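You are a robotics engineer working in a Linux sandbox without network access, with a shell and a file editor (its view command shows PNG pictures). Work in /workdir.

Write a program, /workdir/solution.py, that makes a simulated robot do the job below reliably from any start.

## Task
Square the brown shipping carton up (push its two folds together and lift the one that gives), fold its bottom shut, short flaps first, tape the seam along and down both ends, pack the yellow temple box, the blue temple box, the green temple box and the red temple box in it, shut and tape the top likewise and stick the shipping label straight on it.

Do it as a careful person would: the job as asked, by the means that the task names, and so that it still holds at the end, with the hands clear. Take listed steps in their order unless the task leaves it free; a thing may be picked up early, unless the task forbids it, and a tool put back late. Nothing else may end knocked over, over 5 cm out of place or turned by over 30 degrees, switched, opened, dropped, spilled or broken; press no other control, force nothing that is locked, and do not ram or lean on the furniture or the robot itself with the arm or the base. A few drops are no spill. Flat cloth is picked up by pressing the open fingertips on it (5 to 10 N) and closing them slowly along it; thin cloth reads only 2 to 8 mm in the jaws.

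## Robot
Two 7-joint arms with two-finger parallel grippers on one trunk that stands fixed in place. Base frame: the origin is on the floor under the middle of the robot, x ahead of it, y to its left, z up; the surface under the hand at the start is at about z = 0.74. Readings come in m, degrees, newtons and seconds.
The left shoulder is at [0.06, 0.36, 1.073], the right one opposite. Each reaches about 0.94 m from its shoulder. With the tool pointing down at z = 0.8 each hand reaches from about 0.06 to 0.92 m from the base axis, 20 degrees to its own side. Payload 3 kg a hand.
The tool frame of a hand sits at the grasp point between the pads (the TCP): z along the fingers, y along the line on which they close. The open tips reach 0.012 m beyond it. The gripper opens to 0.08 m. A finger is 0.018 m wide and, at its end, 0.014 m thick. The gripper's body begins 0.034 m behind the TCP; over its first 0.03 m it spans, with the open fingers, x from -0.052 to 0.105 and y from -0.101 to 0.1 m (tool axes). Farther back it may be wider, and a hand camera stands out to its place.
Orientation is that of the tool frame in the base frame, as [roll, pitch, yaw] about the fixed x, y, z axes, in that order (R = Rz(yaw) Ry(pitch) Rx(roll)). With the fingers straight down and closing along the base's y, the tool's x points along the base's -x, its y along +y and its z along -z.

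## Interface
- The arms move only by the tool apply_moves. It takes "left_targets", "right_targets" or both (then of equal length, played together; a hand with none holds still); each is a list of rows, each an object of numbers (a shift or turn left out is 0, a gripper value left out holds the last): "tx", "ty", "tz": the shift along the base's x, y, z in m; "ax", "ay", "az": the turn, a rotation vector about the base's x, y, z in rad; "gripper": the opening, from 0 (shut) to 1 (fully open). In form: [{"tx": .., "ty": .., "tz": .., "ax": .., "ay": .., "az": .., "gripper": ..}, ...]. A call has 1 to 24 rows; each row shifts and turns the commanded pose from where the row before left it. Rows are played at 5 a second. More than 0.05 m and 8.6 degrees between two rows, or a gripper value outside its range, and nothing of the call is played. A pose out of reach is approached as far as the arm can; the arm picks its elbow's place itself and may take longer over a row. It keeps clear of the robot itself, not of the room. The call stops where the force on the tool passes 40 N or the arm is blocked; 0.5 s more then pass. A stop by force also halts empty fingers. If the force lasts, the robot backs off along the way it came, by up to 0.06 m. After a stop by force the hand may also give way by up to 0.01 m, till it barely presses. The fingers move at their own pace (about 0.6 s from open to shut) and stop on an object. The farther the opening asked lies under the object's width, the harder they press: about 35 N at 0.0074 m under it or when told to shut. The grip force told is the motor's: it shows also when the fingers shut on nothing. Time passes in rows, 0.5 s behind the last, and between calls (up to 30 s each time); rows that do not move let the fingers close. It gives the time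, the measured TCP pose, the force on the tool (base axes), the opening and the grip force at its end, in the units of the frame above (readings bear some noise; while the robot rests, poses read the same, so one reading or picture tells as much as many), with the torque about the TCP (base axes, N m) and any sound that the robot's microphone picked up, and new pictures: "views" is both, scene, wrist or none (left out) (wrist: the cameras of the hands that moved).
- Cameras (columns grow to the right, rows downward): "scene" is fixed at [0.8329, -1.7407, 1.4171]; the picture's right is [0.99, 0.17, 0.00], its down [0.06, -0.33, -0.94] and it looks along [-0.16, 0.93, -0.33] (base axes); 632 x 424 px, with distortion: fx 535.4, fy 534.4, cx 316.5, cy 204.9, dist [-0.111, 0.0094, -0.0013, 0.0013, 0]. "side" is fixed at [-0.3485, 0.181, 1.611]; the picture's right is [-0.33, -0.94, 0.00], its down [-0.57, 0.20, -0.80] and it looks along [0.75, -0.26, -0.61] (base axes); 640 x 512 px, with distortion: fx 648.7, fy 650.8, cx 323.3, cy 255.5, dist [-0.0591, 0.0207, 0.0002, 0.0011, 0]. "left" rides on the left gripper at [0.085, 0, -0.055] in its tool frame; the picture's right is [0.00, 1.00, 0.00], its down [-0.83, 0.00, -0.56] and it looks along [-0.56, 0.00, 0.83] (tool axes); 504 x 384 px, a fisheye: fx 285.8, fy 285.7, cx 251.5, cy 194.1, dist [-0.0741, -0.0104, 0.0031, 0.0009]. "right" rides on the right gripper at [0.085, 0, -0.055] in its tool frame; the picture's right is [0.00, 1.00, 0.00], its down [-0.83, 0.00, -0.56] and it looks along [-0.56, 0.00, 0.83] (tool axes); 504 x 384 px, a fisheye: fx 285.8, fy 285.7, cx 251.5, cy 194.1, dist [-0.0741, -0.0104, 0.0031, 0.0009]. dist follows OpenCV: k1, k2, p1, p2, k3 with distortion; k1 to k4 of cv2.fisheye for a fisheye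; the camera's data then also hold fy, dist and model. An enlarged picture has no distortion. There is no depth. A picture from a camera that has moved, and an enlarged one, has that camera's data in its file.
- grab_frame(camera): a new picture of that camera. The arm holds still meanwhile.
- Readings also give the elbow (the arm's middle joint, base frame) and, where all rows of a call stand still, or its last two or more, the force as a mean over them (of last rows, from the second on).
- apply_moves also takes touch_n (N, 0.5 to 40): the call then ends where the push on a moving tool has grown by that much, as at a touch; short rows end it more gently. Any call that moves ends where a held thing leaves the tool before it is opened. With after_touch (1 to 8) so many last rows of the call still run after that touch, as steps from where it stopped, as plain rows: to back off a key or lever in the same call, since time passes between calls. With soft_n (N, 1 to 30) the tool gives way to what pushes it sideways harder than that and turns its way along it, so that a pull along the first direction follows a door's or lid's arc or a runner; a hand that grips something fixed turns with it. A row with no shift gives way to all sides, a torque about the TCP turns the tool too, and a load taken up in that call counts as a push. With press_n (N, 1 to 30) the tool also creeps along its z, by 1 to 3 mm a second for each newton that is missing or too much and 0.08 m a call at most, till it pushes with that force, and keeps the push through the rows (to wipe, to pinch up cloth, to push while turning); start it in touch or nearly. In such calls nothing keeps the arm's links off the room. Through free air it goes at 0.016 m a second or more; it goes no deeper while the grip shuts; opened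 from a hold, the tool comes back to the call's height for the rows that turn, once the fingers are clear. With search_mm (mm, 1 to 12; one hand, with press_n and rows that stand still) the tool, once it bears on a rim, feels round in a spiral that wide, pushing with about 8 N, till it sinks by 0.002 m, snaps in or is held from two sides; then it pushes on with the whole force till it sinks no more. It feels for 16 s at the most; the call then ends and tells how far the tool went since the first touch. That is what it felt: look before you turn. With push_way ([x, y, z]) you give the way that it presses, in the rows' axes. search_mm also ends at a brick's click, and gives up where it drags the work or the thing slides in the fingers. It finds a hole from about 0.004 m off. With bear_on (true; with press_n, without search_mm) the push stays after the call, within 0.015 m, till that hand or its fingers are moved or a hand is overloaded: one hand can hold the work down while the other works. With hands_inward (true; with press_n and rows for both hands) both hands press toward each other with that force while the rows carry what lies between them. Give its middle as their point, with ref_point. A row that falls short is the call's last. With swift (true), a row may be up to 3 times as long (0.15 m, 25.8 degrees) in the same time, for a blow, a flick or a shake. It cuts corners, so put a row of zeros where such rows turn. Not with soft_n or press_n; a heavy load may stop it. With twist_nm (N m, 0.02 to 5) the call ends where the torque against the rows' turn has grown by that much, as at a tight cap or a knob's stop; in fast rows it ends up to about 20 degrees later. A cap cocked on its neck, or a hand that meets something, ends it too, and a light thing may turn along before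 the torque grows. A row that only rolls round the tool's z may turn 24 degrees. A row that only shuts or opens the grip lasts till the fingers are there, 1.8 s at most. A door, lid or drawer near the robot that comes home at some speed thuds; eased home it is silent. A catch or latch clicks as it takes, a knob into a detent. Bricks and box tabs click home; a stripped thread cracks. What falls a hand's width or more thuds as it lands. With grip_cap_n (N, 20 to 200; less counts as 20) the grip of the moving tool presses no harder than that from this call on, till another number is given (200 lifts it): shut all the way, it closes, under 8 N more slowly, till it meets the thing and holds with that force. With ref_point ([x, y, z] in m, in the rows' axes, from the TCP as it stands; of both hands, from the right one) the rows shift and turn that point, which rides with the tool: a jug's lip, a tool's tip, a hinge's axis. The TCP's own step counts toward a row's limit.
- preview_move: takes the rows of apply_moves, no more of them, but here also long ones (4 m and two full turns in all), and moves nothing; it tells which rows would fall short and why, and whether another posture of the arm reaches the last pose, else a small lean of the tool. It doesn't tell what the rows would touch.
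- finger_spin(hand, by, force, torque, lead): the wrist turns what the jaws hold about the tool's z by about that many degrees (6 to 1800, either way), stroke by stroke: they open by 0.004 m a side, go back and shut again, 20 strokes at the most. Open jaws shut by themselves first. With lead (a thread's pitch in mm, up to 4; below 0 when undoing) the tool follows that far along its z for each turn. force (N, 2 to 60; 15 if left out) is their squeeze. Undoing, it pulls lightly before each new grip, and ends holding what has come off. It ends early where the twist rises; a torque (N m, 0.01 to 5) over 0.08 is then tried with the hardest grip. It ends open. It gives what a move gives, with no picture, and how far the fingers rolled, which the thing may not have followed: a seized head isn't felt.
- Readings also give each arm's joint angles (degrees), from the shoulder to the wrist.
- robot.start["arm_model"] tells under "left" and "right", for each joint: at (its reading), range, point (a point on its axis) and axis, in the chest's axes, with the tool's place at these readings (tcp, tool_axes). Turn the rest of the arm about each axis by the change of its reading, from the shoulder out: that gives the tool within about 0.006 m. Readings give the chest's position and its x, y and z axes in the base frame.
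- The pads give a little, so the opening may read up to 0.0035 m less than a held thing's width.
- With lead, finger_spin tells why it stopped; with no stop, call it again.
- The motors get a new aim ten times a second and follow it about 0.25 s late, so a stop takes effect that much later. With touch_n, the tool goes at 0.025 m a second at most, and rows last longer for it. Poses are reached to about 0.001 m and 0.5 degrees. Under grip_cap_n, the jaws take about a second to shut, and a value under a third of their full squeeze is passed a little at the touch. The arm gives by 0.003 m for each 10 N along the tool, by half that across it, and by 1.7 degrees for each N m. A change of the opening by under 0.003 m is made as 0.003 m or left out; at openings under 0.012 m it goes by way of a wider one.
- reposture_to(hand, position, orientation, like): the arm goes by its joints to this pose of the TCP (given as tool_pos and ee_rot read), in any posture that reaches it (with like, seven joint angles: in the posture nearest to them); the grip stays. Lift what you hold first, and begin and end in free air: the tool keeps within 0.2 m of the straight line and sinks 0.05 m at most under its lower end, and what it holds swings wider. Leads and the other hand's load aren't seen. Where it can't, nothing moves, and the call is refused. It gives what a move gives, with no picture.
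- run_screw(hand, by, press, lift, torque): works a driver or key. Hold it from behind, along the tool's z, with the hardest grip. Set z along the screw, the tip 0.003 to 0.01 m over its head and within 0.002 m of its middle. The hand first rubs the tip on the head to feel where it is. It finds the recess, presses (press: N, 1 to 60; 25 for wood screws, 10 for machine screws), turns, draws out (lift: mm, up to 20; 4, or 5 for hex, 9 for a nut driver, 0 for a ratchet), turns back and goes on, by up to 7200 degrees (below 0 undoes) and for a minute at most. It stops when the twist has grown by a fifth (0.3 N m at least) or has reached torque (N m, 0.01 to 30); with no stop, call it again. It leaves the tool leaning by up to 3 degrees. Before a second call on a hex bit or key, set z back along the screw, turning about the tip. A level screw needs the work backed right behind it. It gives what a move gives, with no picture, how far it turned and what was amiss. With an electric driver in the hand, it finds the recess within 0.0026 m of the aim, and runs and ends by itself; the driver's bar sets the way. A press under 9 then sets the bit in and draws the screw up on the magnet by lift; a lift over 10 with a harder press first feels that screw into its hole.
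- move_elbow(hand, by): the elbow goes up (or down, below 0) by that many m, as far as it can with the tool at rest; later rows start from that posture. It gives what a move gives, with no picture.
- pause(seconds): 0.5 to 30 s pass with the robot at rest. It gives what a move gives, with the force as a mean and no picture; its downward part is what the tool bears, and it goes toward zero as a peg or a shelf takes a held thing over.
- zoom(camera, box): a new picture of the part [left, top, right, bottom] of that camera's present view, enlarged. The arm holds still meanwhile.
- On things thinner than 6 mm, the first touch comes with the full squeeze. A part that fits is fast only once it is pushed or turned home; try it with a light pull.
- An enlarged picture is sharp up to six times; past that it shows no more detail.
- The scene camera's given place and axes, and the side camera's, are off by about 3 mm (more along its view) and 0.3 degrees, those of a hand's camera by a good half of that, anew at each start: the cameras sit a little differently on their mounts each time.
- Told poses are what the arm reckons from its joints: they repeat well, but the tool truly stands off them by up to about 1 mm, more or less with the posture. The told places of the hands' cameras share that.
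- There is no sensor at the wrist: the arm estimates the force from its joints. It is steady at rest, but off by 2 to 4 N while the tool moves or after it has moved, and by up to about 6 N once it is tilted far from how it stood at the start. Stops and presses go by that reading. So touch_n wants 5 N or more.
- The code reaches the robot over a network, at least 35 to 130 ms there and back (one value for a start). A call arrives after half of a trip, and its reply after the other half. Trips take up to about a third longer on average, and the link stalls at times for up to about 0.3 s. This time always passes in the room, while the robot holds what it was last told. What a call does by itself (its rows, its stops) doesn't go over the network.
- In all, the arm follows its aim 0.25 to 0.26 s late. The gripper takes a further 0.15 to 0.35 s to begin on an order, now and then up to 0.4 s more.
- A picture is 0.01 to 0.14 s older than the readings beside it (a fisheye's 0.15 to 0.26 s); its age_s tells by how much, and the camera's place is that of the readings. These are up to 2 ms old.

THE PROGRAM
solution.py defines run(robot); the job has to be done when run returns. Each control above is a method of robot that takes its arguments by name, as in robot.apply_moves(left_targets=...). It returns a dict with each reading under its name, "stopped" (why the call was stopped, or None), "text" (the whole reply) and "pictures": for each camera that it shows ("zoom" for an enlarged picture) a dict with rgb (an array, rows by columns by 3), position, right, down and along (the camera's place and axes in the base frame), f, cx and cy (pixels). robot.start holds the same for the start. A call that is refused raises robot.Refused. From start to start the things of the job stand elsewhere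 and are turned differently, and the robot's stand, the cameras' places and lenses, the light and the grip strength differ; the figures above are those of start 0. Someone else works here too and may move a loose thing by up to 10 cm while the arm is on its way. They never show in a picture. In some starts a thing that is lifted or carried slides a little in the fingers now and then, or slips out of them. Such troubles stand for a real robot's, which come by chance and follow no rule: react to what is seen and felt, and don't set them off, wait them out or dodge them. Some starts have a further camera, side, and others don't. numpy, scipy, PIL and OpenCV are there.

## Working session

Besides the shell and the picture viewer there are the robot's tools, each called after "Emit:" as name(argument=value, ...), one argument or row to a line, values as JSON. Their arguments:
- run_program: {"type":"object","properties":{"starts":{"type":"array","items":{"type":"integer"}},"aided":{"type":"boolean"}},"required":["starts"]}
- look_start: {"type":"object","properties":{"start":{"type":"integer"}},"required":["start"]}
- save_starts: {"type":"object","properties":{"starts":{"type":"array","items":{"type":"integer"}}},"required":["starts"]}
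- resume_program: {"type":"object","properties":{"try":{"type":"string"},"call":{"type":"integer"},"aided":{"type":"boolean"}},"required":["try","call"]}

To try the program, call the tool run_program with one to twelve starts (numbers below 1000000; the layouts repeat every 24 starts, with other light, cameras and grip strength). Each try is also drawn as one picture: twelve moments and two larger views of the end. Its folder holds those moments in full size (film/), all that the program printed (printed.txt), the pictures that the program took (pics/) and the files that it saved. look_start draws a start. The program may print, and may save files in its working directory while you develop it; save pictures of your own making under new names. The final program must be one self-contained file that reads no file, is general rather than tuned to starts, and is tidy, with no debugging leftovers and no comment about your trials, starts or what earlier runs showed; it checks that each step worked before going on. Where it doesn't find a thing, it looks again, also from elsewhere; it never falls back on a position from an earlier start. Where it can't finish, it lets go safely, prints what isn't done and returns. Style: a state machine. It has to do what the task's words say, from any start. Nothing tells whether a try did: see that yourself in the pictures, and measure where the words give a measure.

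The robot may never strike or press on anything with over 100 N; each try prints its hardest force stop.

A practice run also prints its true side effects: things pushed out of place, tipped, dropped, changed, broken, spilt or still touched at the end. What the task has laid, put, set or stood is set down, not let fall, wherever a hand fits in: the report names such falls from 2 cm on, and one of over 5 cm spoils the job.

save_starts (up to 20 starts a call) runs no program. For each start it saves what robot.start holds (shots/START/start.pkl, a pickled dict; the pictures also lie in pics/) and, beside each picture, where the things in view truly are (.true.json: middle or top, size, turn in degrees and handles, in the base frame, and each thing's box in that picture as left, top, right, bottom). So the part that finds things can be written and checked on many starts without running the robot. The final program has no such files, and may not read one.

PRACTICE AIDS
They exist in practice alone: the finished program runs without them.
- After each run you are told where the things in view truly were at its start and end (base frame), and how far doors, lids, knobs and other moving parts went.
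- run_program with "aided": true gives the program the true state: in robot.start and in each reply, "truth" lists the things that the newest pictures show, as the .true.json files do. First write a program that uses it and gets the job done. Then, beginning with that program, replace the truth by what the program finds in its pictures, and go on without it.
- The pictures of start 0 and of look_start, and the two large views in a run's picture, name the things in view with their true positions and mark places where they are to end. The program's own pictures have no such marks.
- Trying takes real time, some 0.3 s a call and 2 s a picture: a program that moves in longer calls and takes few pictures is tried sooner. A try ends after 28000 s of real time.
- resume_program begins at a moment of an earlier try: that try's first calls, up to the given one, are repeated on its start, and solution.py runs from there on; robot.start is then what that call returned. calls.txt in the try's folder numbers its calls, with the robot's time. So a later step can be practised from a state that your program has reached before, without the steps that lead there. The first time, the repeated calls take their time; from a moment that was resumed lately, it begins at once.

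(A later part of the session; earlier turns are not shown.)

```bash
cd /workdir; ls; ls src dev hist; wc -l src/*.py; cat build.sh; cat src/70_pack.py
```

```text
__pycache__
build.sh
dev
hist
pics
runs
shots
solution.py
src
start0
dev:
__pycache__
col.py
exp.py
exp_label.py
f1.py
f2.py
f3.py
f4.py
f5.py
g1.py
g10.py
g11.py
g12.py
g12b.py
g2.py
g3.py
g4.py
g5.py
g6.py
g7.py
g8.py
g9.py
ins.py
ins2.py
ins3.py
k1.py
k2.py
k3.py
k4.py
kin.py
l1.py
l2.py
last.sh
lay.pkl
lay.py
ld.py
lib0.py
m.png
mock.py
mos.py
ov1.py
ov2.py
p1.py
piv.py
plan.py
q1.py
s1.py
s2.py
s3.py
s4.py
s5.py
seq.py
t1.py
t2.py
tab.py
tab2.py
tab3.py
tab4.py
tail.py
to.py
top.py
v1.py
v2.py
vb.py
vs.py
vt.py
w1.py
w2.py
w3.py
w4.py
x.txt

hist:
src_076
src_079
src_080
src_081
src_083
src_085

src:
10_geometry.py
20_models.py
30_vision.py
40_arms.py
50_job.py
60_tape.py
70_pack.py
80_label.py
90_run.py
   134 src/10_geometry.py
   173 src/20_models.py
   315 src/30_vision.py
   117 src/40_arms.py
   345 src/50_job.py
   303 src/60_tape.py
   324 src/70_pack.py
   105 src/80_label.py
   105 src/90_run.py
  1921 total
#!/bin/bash
# build.sh [resume_try call] ; env STOP, START ; FINAL=1 for the clean file
cd /workdir; cat src/[1-9]*.py > solution.py
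if [ -z "$FINAL" ]; then
  cat dev/tail.py >> solution.py
  R=""; if [ -n "$1" ]; then R=$(ls /workdir/runs/$1*/st_$(printf %03d $2)_*.pkl | tail -1); fi
  echo "RESUME='$R'; STOP='$STOP'; START='$START'; QUIET=bool('$Q')" >> solution.py; echo "resume=$R"
  [ -f dev/exp.py ] && cat dev/exp.py >> solution.py
fi
python3 -m py_compile solution.py && wc -l solution.py

    # ---- turning over

    def clamping(self, axis, turn, tilt, gap=None):
        """Both hands at the carton's end walls, on an axis through them. The left one's open
        fingers turn the carton, which spins on a corner of the right one's fingertips."""
        edge, out = HEEL if tilt > 0 else TOE, END + (self.gap if gap is None else gap)
        return (axis.at(0, 0, 0, rot(X, turn)).at(-out, 0, edge[0], rot(Z, self.skew) @ aim(180, tilt - 90), edge),
                axis.at(out, 0, 0, rot(X, 35) @ aim(180, 48) @ rot(X, 6), TOE + Y * FINGER))

    def clamp(self, axis, turn, tilt):
        """Bring both hands into their postures over the carton's ends, and close in on the end
        walls till they hold firmly and both left fingers bear alike."""
        arms, along, upright = self.arms, axis.R[:, 0], self.carton.upright
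        self.gap, self.skew = -0.001, (self.carton.shear - 90) * cos(turn)
        left, right = self.clamping(axis.moved(Z * (0.17 if upright else 0.12)), turn, tilt, 0.045 if upright else 0.03)
        if not upright:
            arms.fly(left=Pose(left.p + Z * 0.08 - along * 0.05, aim(axis.yaw + 60, 10)))
        arms.fly(left=arms.target["left"], jaws={"left": STROKE, "right": 0},
                 right=Pose(right.p + Z * 0.08 + along * 0.05, aim(axis.yaw + 150, 10)))
        arms.reposture("right", right, (-45, 40, 35, 98, 35, 72, -162))
        arms.reposture("left", left, (45, 35, -10, 100, 70, 35, -100) if upright else (45, 18, 0, 118, 88, 8, 85))

        def load():
            return vec((arms.force("right") - arms.force("left")) @ along / 2, arms.now["left_moment"][2] * cos(turn))

        left, right = self.clamping(axis, turn, tilt, 0.012)
        arms.move(left=left, right=right, step=0.025, rest=1)
        free = load()
        for _ in range(14):
            left, right = self.clamping(axis, turn, tilt)
            arms.move(left=left, right=right, step=0.004)
            squeeze, twist = load() - free
            print(f"    {D.n} gap{self.gap*1000:.0f} skew{self.skew:.1f} squeeze{squeeze:.1f} twist{twist:.2f} give{np.degrees(turn_between(arms.target['left'], arms.pose('left')))[2]:.2f} free{free}")
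            if squeeze > 14 and abs(twist) < 0.25:
                self.clamped = True
                return
            self.gap -= 0.001 * (squeeze <= 14)
            self.skew += 2 * twist * (squeeze > 4 and abs(twist) > 0.2)
        raise Trouble("the carton is not between the hands")

    def carry(self, *stations):
        """Lead the clamped carton through stations: its axis, its turn and the left hand's tilt."""
        path = []
        for (a, *before), (b, *after) in zip(stations, stations[1:]):
            angles = np.subtract(after, before)
            count = int(max(np.linalg.norm(b.p - a.p) / 0.014, (np.degrees(np.linalg.norm(turn_between(a, b))) + np.hypot(*angles)) / 5)) + 1
            path += [self.clamping(between(a, b, i / count), *(before + angles * i / count)) for i in range(1, count + 1)]
        left, right = map(list, zip(*path))
        self.arms.move(left=left, right=right)

    def unclamp(self, drop):
        """Lower the carton till it stands, and draw the hands back from it."""
        arms, self.clamped = self.arms, False
        arms.move(**{hand: pose.moved(-Z * drop) for hand, pose in arms.target.items()}, step=0.004, touch_n=10)
        left, right = arms.target["left"], arms.target["right"]
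        along = unit((right.p - left.p) * (1, 1, 0))
        for out, up, step in ((0.025, 0.005, 0.005), (0.05, 0.17, 0.04)):
            arms.fly(left=left.moved(Z * up - along * out), right=right.moved(Z * up + along * out), step=step)

    def packing_pose(self):
        """A place for the carton with room for both hands beside it, and for one at each box."""
        start, others = self.table.local(self.work_poses()[0].p)[0], self.obstacles()
        middles, skins = [block.pose.p for block in self.boxes.values()], (hand_skin(STROKE), hand_skin(0))

        def room(pose):
            hands = self.clamping(pose.at(0, 0, AXIS), 180, -44, 0.015)
            return min(0.01, clearance(middles, Carton(pose, True).boards()) - 0.112, slack("left", hands[0]) - 0.015,
                       *[clearance(hand(skin), others) for hand, skin in zip(hands, skins)])

        return max((self.table.at(start + shift, 0.13, 0, rot(Z, yaw))
                    for shift in np.arange(0.06, 0.17, 0.015) for yaw in (-40, -45, -34, -50)), key=room)

    def turn_over(self):
        """Lift the carton between both hands, roll it over and set it on its taped bottom."""
        self.review_boxes()
        carton, goal = self.see_carton(flaps=SHUT), self.packing_pose()
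        first, last = carton.pose.at(0, 0, carton.top - AXIS), goal.at(0, 0, AXIS)
        aloft = self.work_poses()[0].at(0.02, -0.005, 0.22, rot(Z, -25) @ rot(Y, 10))
        self.clamp(first, 0, 45)
        rolling = [(aloft, turn, np.interp(turn, (0, 60, 120, 180), (45, 14, 6, -22))) for turn in range(0, 181, 20)]
        self.carry((first, 0, 45), (first.moved(Z * 0.05), 0, 45), *rolling,
                   (last.moved(Z * 0.06), 180, -44), (last.moved(Z * 0.01), 180, -44))
        self.unclamp(0.011)
        self.carton = Carton(goal, True, 180 - carton.shear, (1.3,) * 4)
        self.see_carton(flaps=UNBENT)
        self.park("left", "right")
        return "check_packing"

    # ---- packing

    def swing_to(self, goal, **options):
        """Lead the right hand, fingers down, to a goal; it turns the way that its wrist allows."""
        start = self.arms.target["right"]
        middle = (start.p + goal.p) / 2
        yaw = bearing(middle - SHOULDER["right"]) + 45 + (wrist_spin(start) + wrist_spin(goal)) / 2
        detour = np.degrees(np.linalg.norm(turn_between(start, goal))) > 90
        self.arms.fly(right=[Pose(middle, aim(yaw))] * int(detour) + [goal], turn=8, rest=1, **options)

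    def next_colour(self):
        return next(colour for colour in PACKING_ORDER if colour in self.boxes)

    def see_boxes(self, reach):
        """Measure the boxes on the table that the open right hand sees. It gives their colours."""
        shot = self.arms.shot("right", BODY_ROW)
        shot.hiding += corners_of(hand_blocks(self.arms.pose("right"), STROKE - 0.006)[4:])
        shot.hiding.append(self.label((CORNERS - 0.5) * (LABEL + 0.008)))
        found = {colour: find_box(shot, colour, block.pose, reach) for colour, block in self.boxes.items()}
        found = {colour: block for colour, block in found.items()
                 if block and np.linalg.norm(block.pose.p - self.boxes[colour].pose.p) < (reach * 1.5 if colour == self.next_colour() else 0.13)}
        self.boxes.update(found)
        return list(found)

    def look_for_box(self, colour):
        """Look where the box was, and then over the table."""
        middle = self.carton.pose.p
        places = [(self.boxes[colour].pose.p, 0.33)] + [(middle + self.table.R @ vec(x, y, 0), 0.42) for x, y in
                                                        ((-0.25, 0.05), (-0.1, 0.17), (0.15, 0), (-0.1, -0.05))]
        for place, distance in places:
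            view = looking_at(place, distance, aim(bearing(place - SHOULDER["right"]), -5))
            self.swing_to(within_reach("right", view), jaws={"right": STROKE})
            self.boxes[colour] = box_block(on_table(*place[:2], 0))
            if colour in self.see_boxes(0.26):
                return
        raise Trouble(f"the {colour} box can't be seen")

    def room_for(self, colour, grip):
        """How freely the hand stands at a grip on a box."""
        others = self.obstacles(but=colour) + self.carton.boards()
        skin = hand_skin(2 * self.boxes[colour].high[1] + 0.012)
        if slack("right", grip.moved(Z * 0.1)) < 0.01 or abs(wrist_spin(grip)) > 150:
            return -1.0
        return min(clearance(grip.moved(Z * z)(skin), others) for z in (0, 0.04))

    def best_grip(self, colour):
        """The grip for packing a box; failing that, the freest one. Also whether it is the former."""
        block = self.boxes[colour]

        def worth(grip):
            return min(self.room_for(colour, grip), 0.012) - 1e-5 * abs(wrist_spin(grip))

        grip = max((box_grip(block, end) for end in (0, 180)), key=worth)
        if worth(grip) > 0.002:
            return grip, True
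        return max((box_grip(block, end, offset, pitch) for offset in (0, -0.015, 0.015, -0.03, 0.03, -0.04, 0.04)
                    for pitch in (0, -20, 20) for end in (0, 180)), key=worth), False

    def pick_box(self):
        """Find the next box, look again from right above it, grip it and lift it."""
        arms, colour = self.arms, self.next_colour()
        self.look_for_box(colour)
        for tries_left in (2, 1, 0):
            planned = self.boxes[colour].pose
            self.swing_to(self.best_grip(colour)[0].moved(Z * 0.1))
            hidden = colour not in self.see_boxes(0.18)
            if hidden:
                self.look_for_box(colour)
            grip, final = self.best_grip(colour)
            still = np.linalg.norm(self.boxes[colour].pose.p - planned.p) < 0.012
            aligned = not hidden and (grip.R * arms.target["right"].R).sum() > 2.7
            require(still or tries_left, f"the {colour} box keeps moving")
            if still and (aligned or hidden):
                break
        if not aligned:
            self.swing_to(grip.moved(Z * 0.1))
        block = self.boxes[colour]
        arms.move(right=grip.moved(Z * 0.03), jaws={"right": 2 * block.high[1] + 0.012}, step=0.025, rest=1)
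        require(not arms.move(right=grip, step=0.005, touch_n=9), f"a finger meets something at the {colour} box")
        arms.grip(right=0)
        out = out_from_under(self.label, block)
        arms.move(right=[grip.moved(Z * 0.012 + out), grip.moved(Z * 0.05 + out)], step=0.015)
        require(abs(arms.opening("right") - 2 * block.high[1]) < 0.006, f"the {colour} box is not in the jaws")
        self.held = Block(grip.inverse() @ block.pose, block.low, block.high)
        return "place_box" if final else "shift_box"

    def shift_box(self):
        """Set the held box down at a free place nearby, to grip it anew."""
        arms, colour = self.arms, self.next_colour()
        old, others = self.boxes[colour].pose, self.obstacles(but=colour) + self.carton.boards()
        places = [self.table.at(x, y, 0, rot(Z, 90 + wrap(old.yaw - self.table.yaw - 90 + 90, 360) // 180 * 180))
                  for x in self.table.local(self.carton.pose.p)[0] - np.arange(0.24, 0.4, 0.03) for y in np.arange(0.09, 0.25, 0.03)]

        def worth(place):
            block = Block(place, self.held.low, self.held.high)
            room = min(0.015, clearance(block.skin(), others), self.room_for(colour, place @ self.held.pose.inverse()),
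                       max(self.room_for(colour, box_grip(block, end)) for end in (0, 180)))
            return room - 0.02 * np.linalg.norm(place.p - old.p)

        place = max(places, key=worth)
        down = place @ self.held.pose.inverse()
        rise = max(0.12 + down.p[2] - arms.target["right"].p[2], 0)
        arms.move(right=arms.target["right"].moved(Z * rise), step=0.03)
        self.swing_to(down.moved(Z * (arms.target["right"].p[2] - down.p[2])), step=0.03)
        arms.move(right=down.moved(Z * 0.015), step=0.025)
        arms.move(right=down, step=0.005, touch_n=7)
        arms.grip(right=2 * self.held.high[1] + 0.012)
        arms.fly(right=down.moved(Z * 0.12))
        self.boxes[colour], self.held = Block(place, self.held.low, self.held.high), None
        return "check_packing"

    def over_carton(self):
        """The right hand's pose for looking straight down into the open carton."""
        rim = self.carton.pose(0, 0, self.carton.crease + FLAP)
        views = [looking_at(rim, 0.24, aim(self.carton.pose.yaw + 90, pitch)) for pitch in (-20, -16, -12, -8)]
        return next((view for view in views if slack("right", view) > 0.025), views[-1])

    def look_inside(self):
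        self.swing_to(self.over_carton())
        shot = self.arms.shot("right")
        return packed_spans(shot, self.see_carton([shot], flaps=UNBENT))

    def see_held_box(self, shot, colour):
        """Measure how the box sits in the jaws: it may slide and tilt between the pads."""
        hand, held = self.arms.pose("right"), self.held

        def seat(q):
            return Block(hand.at(*q[:3], rot(Y, q[3])) @ held.pose, held.low, held.high)

        view = View(shot, hand(0.03, 0, 0), 0.065, rim=0.001)
        evidence = view.filled(view.evidence(colour), [seat((x, y, 0, 0)).corners() for x in (-0.006, 0.006) for y in (-0.002, 0.002)])
        found, score = fit([(view, evidence)], lambda q: [seat(q).corners()], np.zeros(4), (0.006, 0.001, 0.003, 4), rounds=16)
        require(score > 0.35, f"the {colour} box sits badly in the jaws")
        self.held = Block(hand.inverse() @ seat(found * (1, 0, 1, 1)).pose, held.low, held.high)
        return seat(found)

    def inside(self, x, z, y=0.021):
        """The right hand's fingertips in the carton. Off its middle, the hand leans to fit in."""
        lean = np.sign(x) * np.interp(abs(x), (0, 0.02, 0.025), (0, 6, 10))
        return self.carton.pose.at(x, y, z, rot(Y, -lean) @ aim(90, PACKING_PITCH), TIP)

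    def enter(self):
        """Go in between the flaps: the hand's back goes first and makes room for its camera."""
        way = [self.inside(0, self.carton.crease + FLAP + z, y) for y, z in
               ((0.016, 0.04), (0.016, -0.055), (0.026, -0.062), (0.026, -0.078), (0.021, -0.09))]
        self.arms.move(right=way[0], step=0.03)
        require(not self.arms.move(right=way[1:], step=0.005, touch_n=9), "the hand does not pass between the flaps")

    def leave(self):
        self.arms.move(right=[self.inside(0, 0.08), self.inside(0, 0.225)], step=0.025)

    def place_box(self):
        """Lower the box into the carton and lean it on the rim of a short bottom flap."""
        arms, colour, x, view = self.arms, self.next_colour(), self.slot, self.over_carton()
        arms.move(right=between(arms.target["right"], Pose(view.p, arms.target["right"].R), 0.15).moved(Z * 0.17), step=0.03)
        self.swing_to(view, step=0.03)
        shot = arms.shot("right", BODY_ROW)
        block = self.see_held_box(shot, colour)
        if not -0.059 < (self.held.corners() @ rot(Y, -PACKING_PITCH).T)[:, 0].min() < -0.040:
            return "shift_box"
        shot.hiding.append(Block(block.pose, block.low - 0.002, block.high + 0.002).corners())
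        shot.last_row = FINGER_ROW
        self.see_carton([shot], flaps=UNBENT)
        floor = 2 * BOARD + TABLE_Z - self.inside(0, 0)(self.held.corners())[:, 2].min()
        self.enter()
        arms.move(right=[self.inside(x, 0.07), self.inside(x, floor)], step=0.005, touch_n=8)
        if arms.pose("right")(TIP)[2] - TABLE_Z > floor + 0.018 and self.roomy:
            self.leave()
            return "shift_box"
        arms.grip(right=2 * self.held.high[1] + 0.008)
        self.held = None
        arms.move(right=self.inside(0.92 * x, max(0.058, arms.pose("right")(TIP)[2] - TABLE_Z + 0.03)), step=0.015)
        if len(self.boxes) > 1:
            self.push_apart(-0.02 * np.sign(x), len(PACKING_ORDER) - len(self.boxes) + 1)
        self.leave()
        return "check_packing"

    def push_apart(self, x, count):
        """Come down between the boxes and push them toward the end walls: with the shut fingers,
        and farther by opening them, as far as so many boxes leave room."""
        arms, end = self.arms, 0.02 * np.sign(self.slot)
        arms.move(right=self.inside(x, 0.058), jaws={"right": 0}, step=0.015, rest=1)
        if arms.move(right=self.inside(x, 0.021), step=0.005, touch_n=8):
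            return
        arms.move(right=[self.inside(end, 0.021)] + [self.inside(-0.6 * end, 0.021)] * (count > 2), step=0.008)
        arms.grip(right=0.064 if count > 2 else STROKE)
        arms.move(right=self.inside(-0.6 * end if count > 2 else -end, 0.021), step=0.008)
        arms.move(right=self.inside(0, 0.025), jaws={"right": 0.02}, step=0.004)

    def check_packing(self):
        """Note which boxes lie in the carton, and see that there is room for the next one."""
        for tries_left in (2, 1, 0):
            spans = self.look_inside()
            self.boxes = {colour: block for colour, block in self.boxes.items() if colour not in spans}
            if not self.boxes:
                self.done("pack the boxes")
                return "bring_back"
            edges = [-LONG / 2, *np.ravel(sorted(spans.values(), key=min)), LONG / 2]
            low, high = max(zip(edges[::2], edges[1::2]), key=lambda gap: min(gap[1], 0.07) - max(gap[0], -0.07))
            middle = (low + high) / 2
            offset = np.clip(max(-low, high) - 0.045, 0.018, 0.025) if len(self.boxes) > 1 else min(abs(middle), 0.025)
            self.slot = offset if middle > 0 else -offset
            self.roomy = min(self.slot - low, high - self.slot) > BOX[1] / 2 + FINGER + 0.004
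            if self.roomy or not tries_left:
                return "pick_box"
            self.enter()
            self.push_apart(np.clip(middle, -0.02, 0.02), len(spans))
            self.leave()

    def recover_packing(self):
        """Draw the hand up; a box that it still holds is set down and taken anew."""
        arms, hand = self.arms, self.arms.pose("right")
        arms.settle("right")
        holds = self.held and abs(arms.opening("right") - 2 * self.held.high[1]) < 0.006
        tip = self.carton.pose.local(hand(TIP))
        if np.all(np.abs(tip) < (LONG / 2, SHORT / 2, 0.2)):
            self.leave()
        else:
            arms.fly(right=within_reach("right", hand.moved(Z * max(0.24 - tip[2], 0))), step=0.025)
        if holds:
            return "shift_box"
        self.held = None
        return "check_packing"

    def bring_back(self):
        """Carry the carton between both hands to where they can fold and tape it."""
        carton, goal = self.see_carton(flaps=UNBENT), self.work_pose()
        height, lift, *hold = (AXIS, 0, 180, -44) if carton.upright else (carton.top - AXIS, 0.01, 0, 45)
        first, last = carton.pose.at(0, 0, height), goal.at(0, 0, height)
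        self.clamp(first, *hold)
        self.carry(*[(axis, *hold) for axis in (first, first.moved(Z * lift), last.moved(Z * lift))])
        self.unclamp(lift + 0.001)
        self.carton = Carton(goal, carton.upright, carton.shear, carton.flaps)
        self.see_carton(flaps=UNBENT)
        return "fold_short_flaps"
```

```bash
cd /workdir; cat src/10_geometry.py src/20_models.py
```

```text
"""Erect, tape, pack, seal and label a shipping carton with two arms.

The job is a state machine (class Job). Everything is found with the hand cameras, by fitting
the outlines of simple solid models to the colours in the pictures. Units: m, degrees, N.
"""
import collections
import contextlib
import functools
import itertools
import re

import cv2
import numpy as np
from scipy.spatial.transform import Rotation

TABLE_Z = 0.74
SHOULDER = {"left": np.array([0.06, 0.36, 1.073]), "right": np.array([0.06, -0.36, 1.073])}
OTHER = {"left": "right", "right": "left"}


class Trouble(Exception):
    """A step did not go as it should."""


# ---------------------------------------------------------------- geometry

X, Y, Z = EYE = np.eye(3)


def vec(*values):
    return np.array(values, float)


def unit(v):
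    return v / np.linalg.norm(v)


def sin(degrees):
    return np.sin(np.radians(degrees))


def cos(degrees):
    return np.cos(np.radians(degrees))


def bearing(v):
    return np.degrees(np.arctan2(v[1], v[0]))


def wrap(angle, period=360):
    return (angle + period / 2) % period - period / 2


def rot(axis, degrees):
    k = np.array([[0, -axis[2], axis[1]], [axis[2], 0, -axis[0]], [-axis[1], axis[0], 0]])
    return EYE + sin(degrees) * k + (1 - cos(degrees)) * k @ k


def aim(yaw, pitch=0, roll=0):
    """Tool axes: fingers down, leaning by pitch toward yaw and by roll to the left of it.
    The hand camera is on the side away from yaw."""
    return rot(Z, yaw) @ rot(Y, -pitch) @ rot(X, roll) @ np.diag([-1.0, 1.0, -1.0])


class Pose:
    """A place and an orientation. Called with local coordinates, it gives the parent's."""

    def __init__(self, p=(0, 0, 0), R=EYE):
        self.p, self.R = np.array(p, float), R

    def __call__(self, *point):
        return np.asarray(point if len(point) == 3 else point[0], float) @ self.R.T + self.p

    def __matmul__(self, inner):
        return Pose(self(inner.p), self.R @ inner.R)

    def local(self, points):
        return (np.asarray(points) - self.p) @ self.R

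    def inverse(self):
        return Pose(-self.p @ self.R, self.R.T)

    def at(self, x, y, z, R=EYE, point=(0, 0, 0)):
        """The pose with the local axes R whose own `point` lies at the local place x, y, z."""
        return self @ Pose(vec(x, y, z) - R @ point, R)

    def moved(self, shift):
        return Pose(self.p + shift, self.R)

    @property
    def yaw(self):
        return bearing(self.R[:, 0])


def on_table(x, y, yaw, height=0.0):
    return Pose((x, y, TABLE_Z + height), rot(Z, yaw))


def turn_between(a, b):
    return Rotation.from_matrix(b.R @ a.R.T).as_rotvec()


def between(a, b, share):
    return Pose(a.p + share * (b.p - a.p), Rotation.from_rotvec(share * turn_between(a, b)).as_matrix() @ a.R)


CORNERS = np.array(list(itertools.product((0, 1), repeat=3)))


class Block:
    """A cuboid from low to high in the axes of a pose."""

    def __init__(self, pose, low, high):
        self.pose, self.low, self.high = pose, np.array(low, float), np.array(high, float)

    def corners(self):
        return self.pose(self.low + CORNERS * (self.high - self.low))

    def distance(self, points):
        """Signed distance of the nearest of the points; below 0 is inside."""
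        p = self.pose.local(points)
        d = np.maximum(self.low - p, p - self.high)
        return (np.linalg.norm(np.maximum(d, 0), axis=1) + np.minimum(d.max(axis=1), 0)).min()

    def skin(self, spacing=0.012):
        counts = np.ceil((self.high - self.low) / spacing).astype(int) + 1
        grid = np.array(list(itertools.product(*[np.linspace(0, 1, n) for n in counts])))
        return self.pose(self.low + grid[((grid == 0) | (grid == 1)).any(axis=1)] * (self.high - self.low))


def cylinder(pose, x, y, radius, half):
    return pose([(x + radius * cos(a), y + radius * sin(a), z) for a in range(0, 360, 15) for z in (-half, half)])


# ---------------------------------------------------------------- models

TIP = vec(0, 0, 0.012)             # the end of the fingers, in tool axes
HEEL = vec(0.009, 0, 0.012)        # its edge on the camera's side
TOE = vec(-0.009, 0, 0.012)        # its other edge
FINGER = 0.0135                    # a fingertip's thickness
CAMERA = vec(0.085, 0, -0.055)
STROKE = 0.08


def hand_blocks(pose, opening):
    blocks = [Block(pose, (-0.03, -0.101, -0.107), (0.03, 0.101, -0.035)),
              Block(pose, (-0.052, -0.03, -0.081), (-0.03, 0.03, -0.044)),
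              Block(pose, (0.03, -0.015, -0.083), (0.112, 0.015, -0.048)),
              Block(pose, (-0.045, -0.045, -0.26), (0.045, 0.045, -0.107))]
    for side in (pose, pose.at(0, 0, 0, rot(Z, 180))):
        blocks += [Block(side, (-0.009, opening / 2, -0.012), (0.009, opening / 2 + FINGER, 0.012)),
                   Block(side, (-0.009, opening / 2, -0.035), (0.009, opening / 2 + 0.026, -0.012))]
    return blocks


@functools.cache
def hand_skin(opening):
    return np.vstack([block.skin() for block in hand_blocks(Pose(), opening)])


def slack(hand, pose):
    """How much farther the arm could stretch toward this pose of its tool."""
    flange = pose(0, 0, -0.207) - SHOULDER[hand]
    along = flange @ pose.R[:, 2]
    return 0.70 - np.hypot(along, np.sqrt(max(flange @ flange - along ** 2, 0)) - 0.088)


def wrist_spin(pose):
    """How far the right hand, fingers down, is turned from the middle of its wrist's range."""
    return wrap(bearing(-pose.R[:, 0]) - bearing(pose.p - SHOULDER["right"]) - 45)


def within_reach(hand, pose, margin=0.015):
    """The pose, drawn toward the shoulder as far as the arm needs it."""
    return pose.moved(unit((SHOULDER[hand] - pose.p) * (1, 1, 0)) * max(margin - slack(hand, pose), 0))


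def looking_at(target, distance, R):
    """The tool pose with the axes R whose camera has the target amid its free view."""
    return Pose(target - R @ (CAMERA + distance * vec(-sin(20), 0, cos(20))), R)


def clearance(points, obstacles):
    return min(block.distance(points) for block in obstacles)


# The carton's axes: x along the seam to the right, y away from the robot, z up.
LONG, SHORT = 0.240, 0.170         # inside
WALL, FLAP, BOARD = 0.101, 0.086, 0.0035
INSET = 0.004                      # the short flaps' creases lie this far inside the long ones'
AXIS = 0.075                       # the carton is turned over about an axis this far from its bottom


def tube(pose, shear=90, upper=(0, 0, 0, 0), lower=(0, 0, 0, 0)):
    """The carton's boards around a pose in the middle of its walls. The flaps' angles count
    inward from straight and are listed for the near, right, far and left wall."""
    a, b = X * LONG / 2, vec(cos(shear), sin(shear), 0) * SHORT / 2
    ring = [-a - b, a - b, a + b, -a + b]
    boards = []
    for i in range(4):
        start, side = ring[i], ring[(i + 1) % 4] - ring[i]
        wall = pose.at(*start, rot(Z, bearing(side)))
        length, half = np.linalg.norm(side), WALL / 2 - INSET * (i % 2)
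        boards.append(Block(wall, (0, -BOARD, -half), (length, 0, half)))
        for sign, fold in ((1, upper[i]), (-1, lower[i])):
            crease = wall.at(0, -BOARD / 2, sign * half, rot(X, 90 - sign * (90 + fold)))
            boards.append(Block(crease, (0.002, -BOARD / 2, 0), (length - 0.002, BOARD / 2, FLAP)))
    return boards


def lying_carton(pose, shear):
    """The carton on its long wall, whose middle is the pose, with the bottom flaps to the robot."""
    return tube(pose.at(SHORT / 2 * cos(shear), 0, BOARD + SHORT / 2 * sin(shear), rot(X, 90)), shear)


class Carton:
    """The standing carton: on its top flaps with the bottom up, or upright on its shut bottom."""

    def __init__(self, pose, upright, shear=90, flaps=(0, 0, 0, 0)):
        self.pose, self.upright, self.shear, self.flaps = pose, upright, shear, np.array(flaps, float)
        self.waist = WALL / 2 + (BOARD / 2 if upright else FLAP)
        self.crease = self.waist + WALL / 2
        self.top = self.crease + BOARD / 2

    def folded(self, flap, angle):
        return Carton(self.pose, self.upright, self.shear, np.where(np.arange(4) == flap, angle, self.flaps))

    def boards(self):
        return tube(self.pose.at(0, 0, self.waist), self.shear, self.flaps, [90 * self.upright] * 4)


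def flap_grips(pose, shear, lift=0.0, offset=0.0):
    """Both hands at the rims of the short flaps of a carton that stands bottom up."""
    across = vec(cos(shear), sin(shear), 0)
    half = vec(LONG / 2 + BOARD / 2 * sin(shear), -BOARD / 2 * cos(shear), 0) - 0.01 * across
    middle = Z * (WALL + 2 * FLAP - INSET - 0.005 + lift) - offset * across
    return pose.at(*(middle - half), aim(shear - 180, -19)), pose.at(*(middle + half), aim(shear, 10))


BOX = vec(0.116, 0.042, 0.034)
BOX_POSTURES = (BOX, BOX[[0, 2, 1]])
PACKING_PITCH = -7                 # leaning so, the hand fits the carton and its wrist clears the flaps
PACKING_ORDER = ("yellow", "blue", "green", "red")


def box_block(pose, size=BOX):
    return Block(pose, size * (-0.5, -0.5, 0), size * (0.5, 0.5, 1))


def box_grip(block, end=0, offset=0.007, pitch=PACKING_PITCH):
    return block.pose.at(0, 0, 0, rot(Z, end)).at(offset, 0, block.high[2] - 0.006, aim(0, pitch))


# The tape gun's axes: x along the handle toward the head, z up as it lies; from the handle's middle.
GUN_HEIGHT = 0.029
ROLLER, ROLLER_RADIUS = vec(0.235, -0.0325, 0), 0.012
GUN_MIDDLE = vec(0.094, 0.018, 0)
GUN_PIVOT = vec(0.16, 0.03, 0)     # it turns about this point when its handle is pushed sideways
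GUN_GRIP = Pose((0.045, 0, 0.004), aim(180, -29))    # here the handle's end bears on the hand's body
ROLLER_BITE = 0.0033               # pressed this far, the arm's give bears on the roller with 6 N or more
END = LONG / 2 + BOARD             # the seam's ends


def gun_shapes(pose):
    return [Block(pose, (-0.06, -0.011, -0.016), (0.065, 0.011, 0.016)).corners(),
            cylinder(pose, 0.130, 0.027, 0.0535, 0.024)]


def gun_red_shapes(pose):
    """The rounded handle and the face of the roll's hub."""
    rounding = [(0.0619 + 0.0077 * cos(t), side * (0.0032 + 0.0077 * cos(t)), 0.0051 + 0.0077 * sin(t))
                for t in (0, 30, 60, 90) for side in (-1, 1)]
    return [pose(rounding + [(-0.06, y, z) for _, y, z in rounding]),
            cylinder(pose.at(0, 0, 0.0229), 0.1315, 0.0268, 0.0364, 0)]


def gun_blocks(pose):
    return [Block(pose, (-0.06, -0.011, -0.03), (0.08, 0.011, 0.016)),
            Block(pose, (0.075, -0.045, -0.03), (0.25, 0.081, 0.028))]


LABEL = vec(0.114, 0.076, 0.0)
FEEDER_TOP = 0.075


def feeder_blocks(label):
    """The feeder and the label on it. The label's x runs along it, away from the free end."""
    return [Block(label, (-0.035, -0.06, -FEEDER_TOP), (0.085, 0.06, 0.002)),
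            Block(label, -LABEL / 2 - Z * 0.004, LABEL / 2 + Z * 0.002)]


def out_from_under(label, block):
    """The level shift that takes a block out from under the label's free and sticky end."""
    x, y, _ = label.local(block.skin()).T
    depth = x[(x < 0) & (np.abs(y) < LABEL[1] / 2 + 0.008)] + LABEL[0] / 2 + 0.01
    return -label.R[:, 0] * depth.max(initial=0)


def pinching(label, x, z):
    """The right hand with one fingertip over the other, x from a label's free end and z above it."""
    return label.at(x - LABEL[0] / 2, 0, z, rot(Z, -90) @ aim(0, 0, 45) @ rot(Z, 180), TIP)


def corners_of(blocks):
    return [block.corners() for block in blocks]
```

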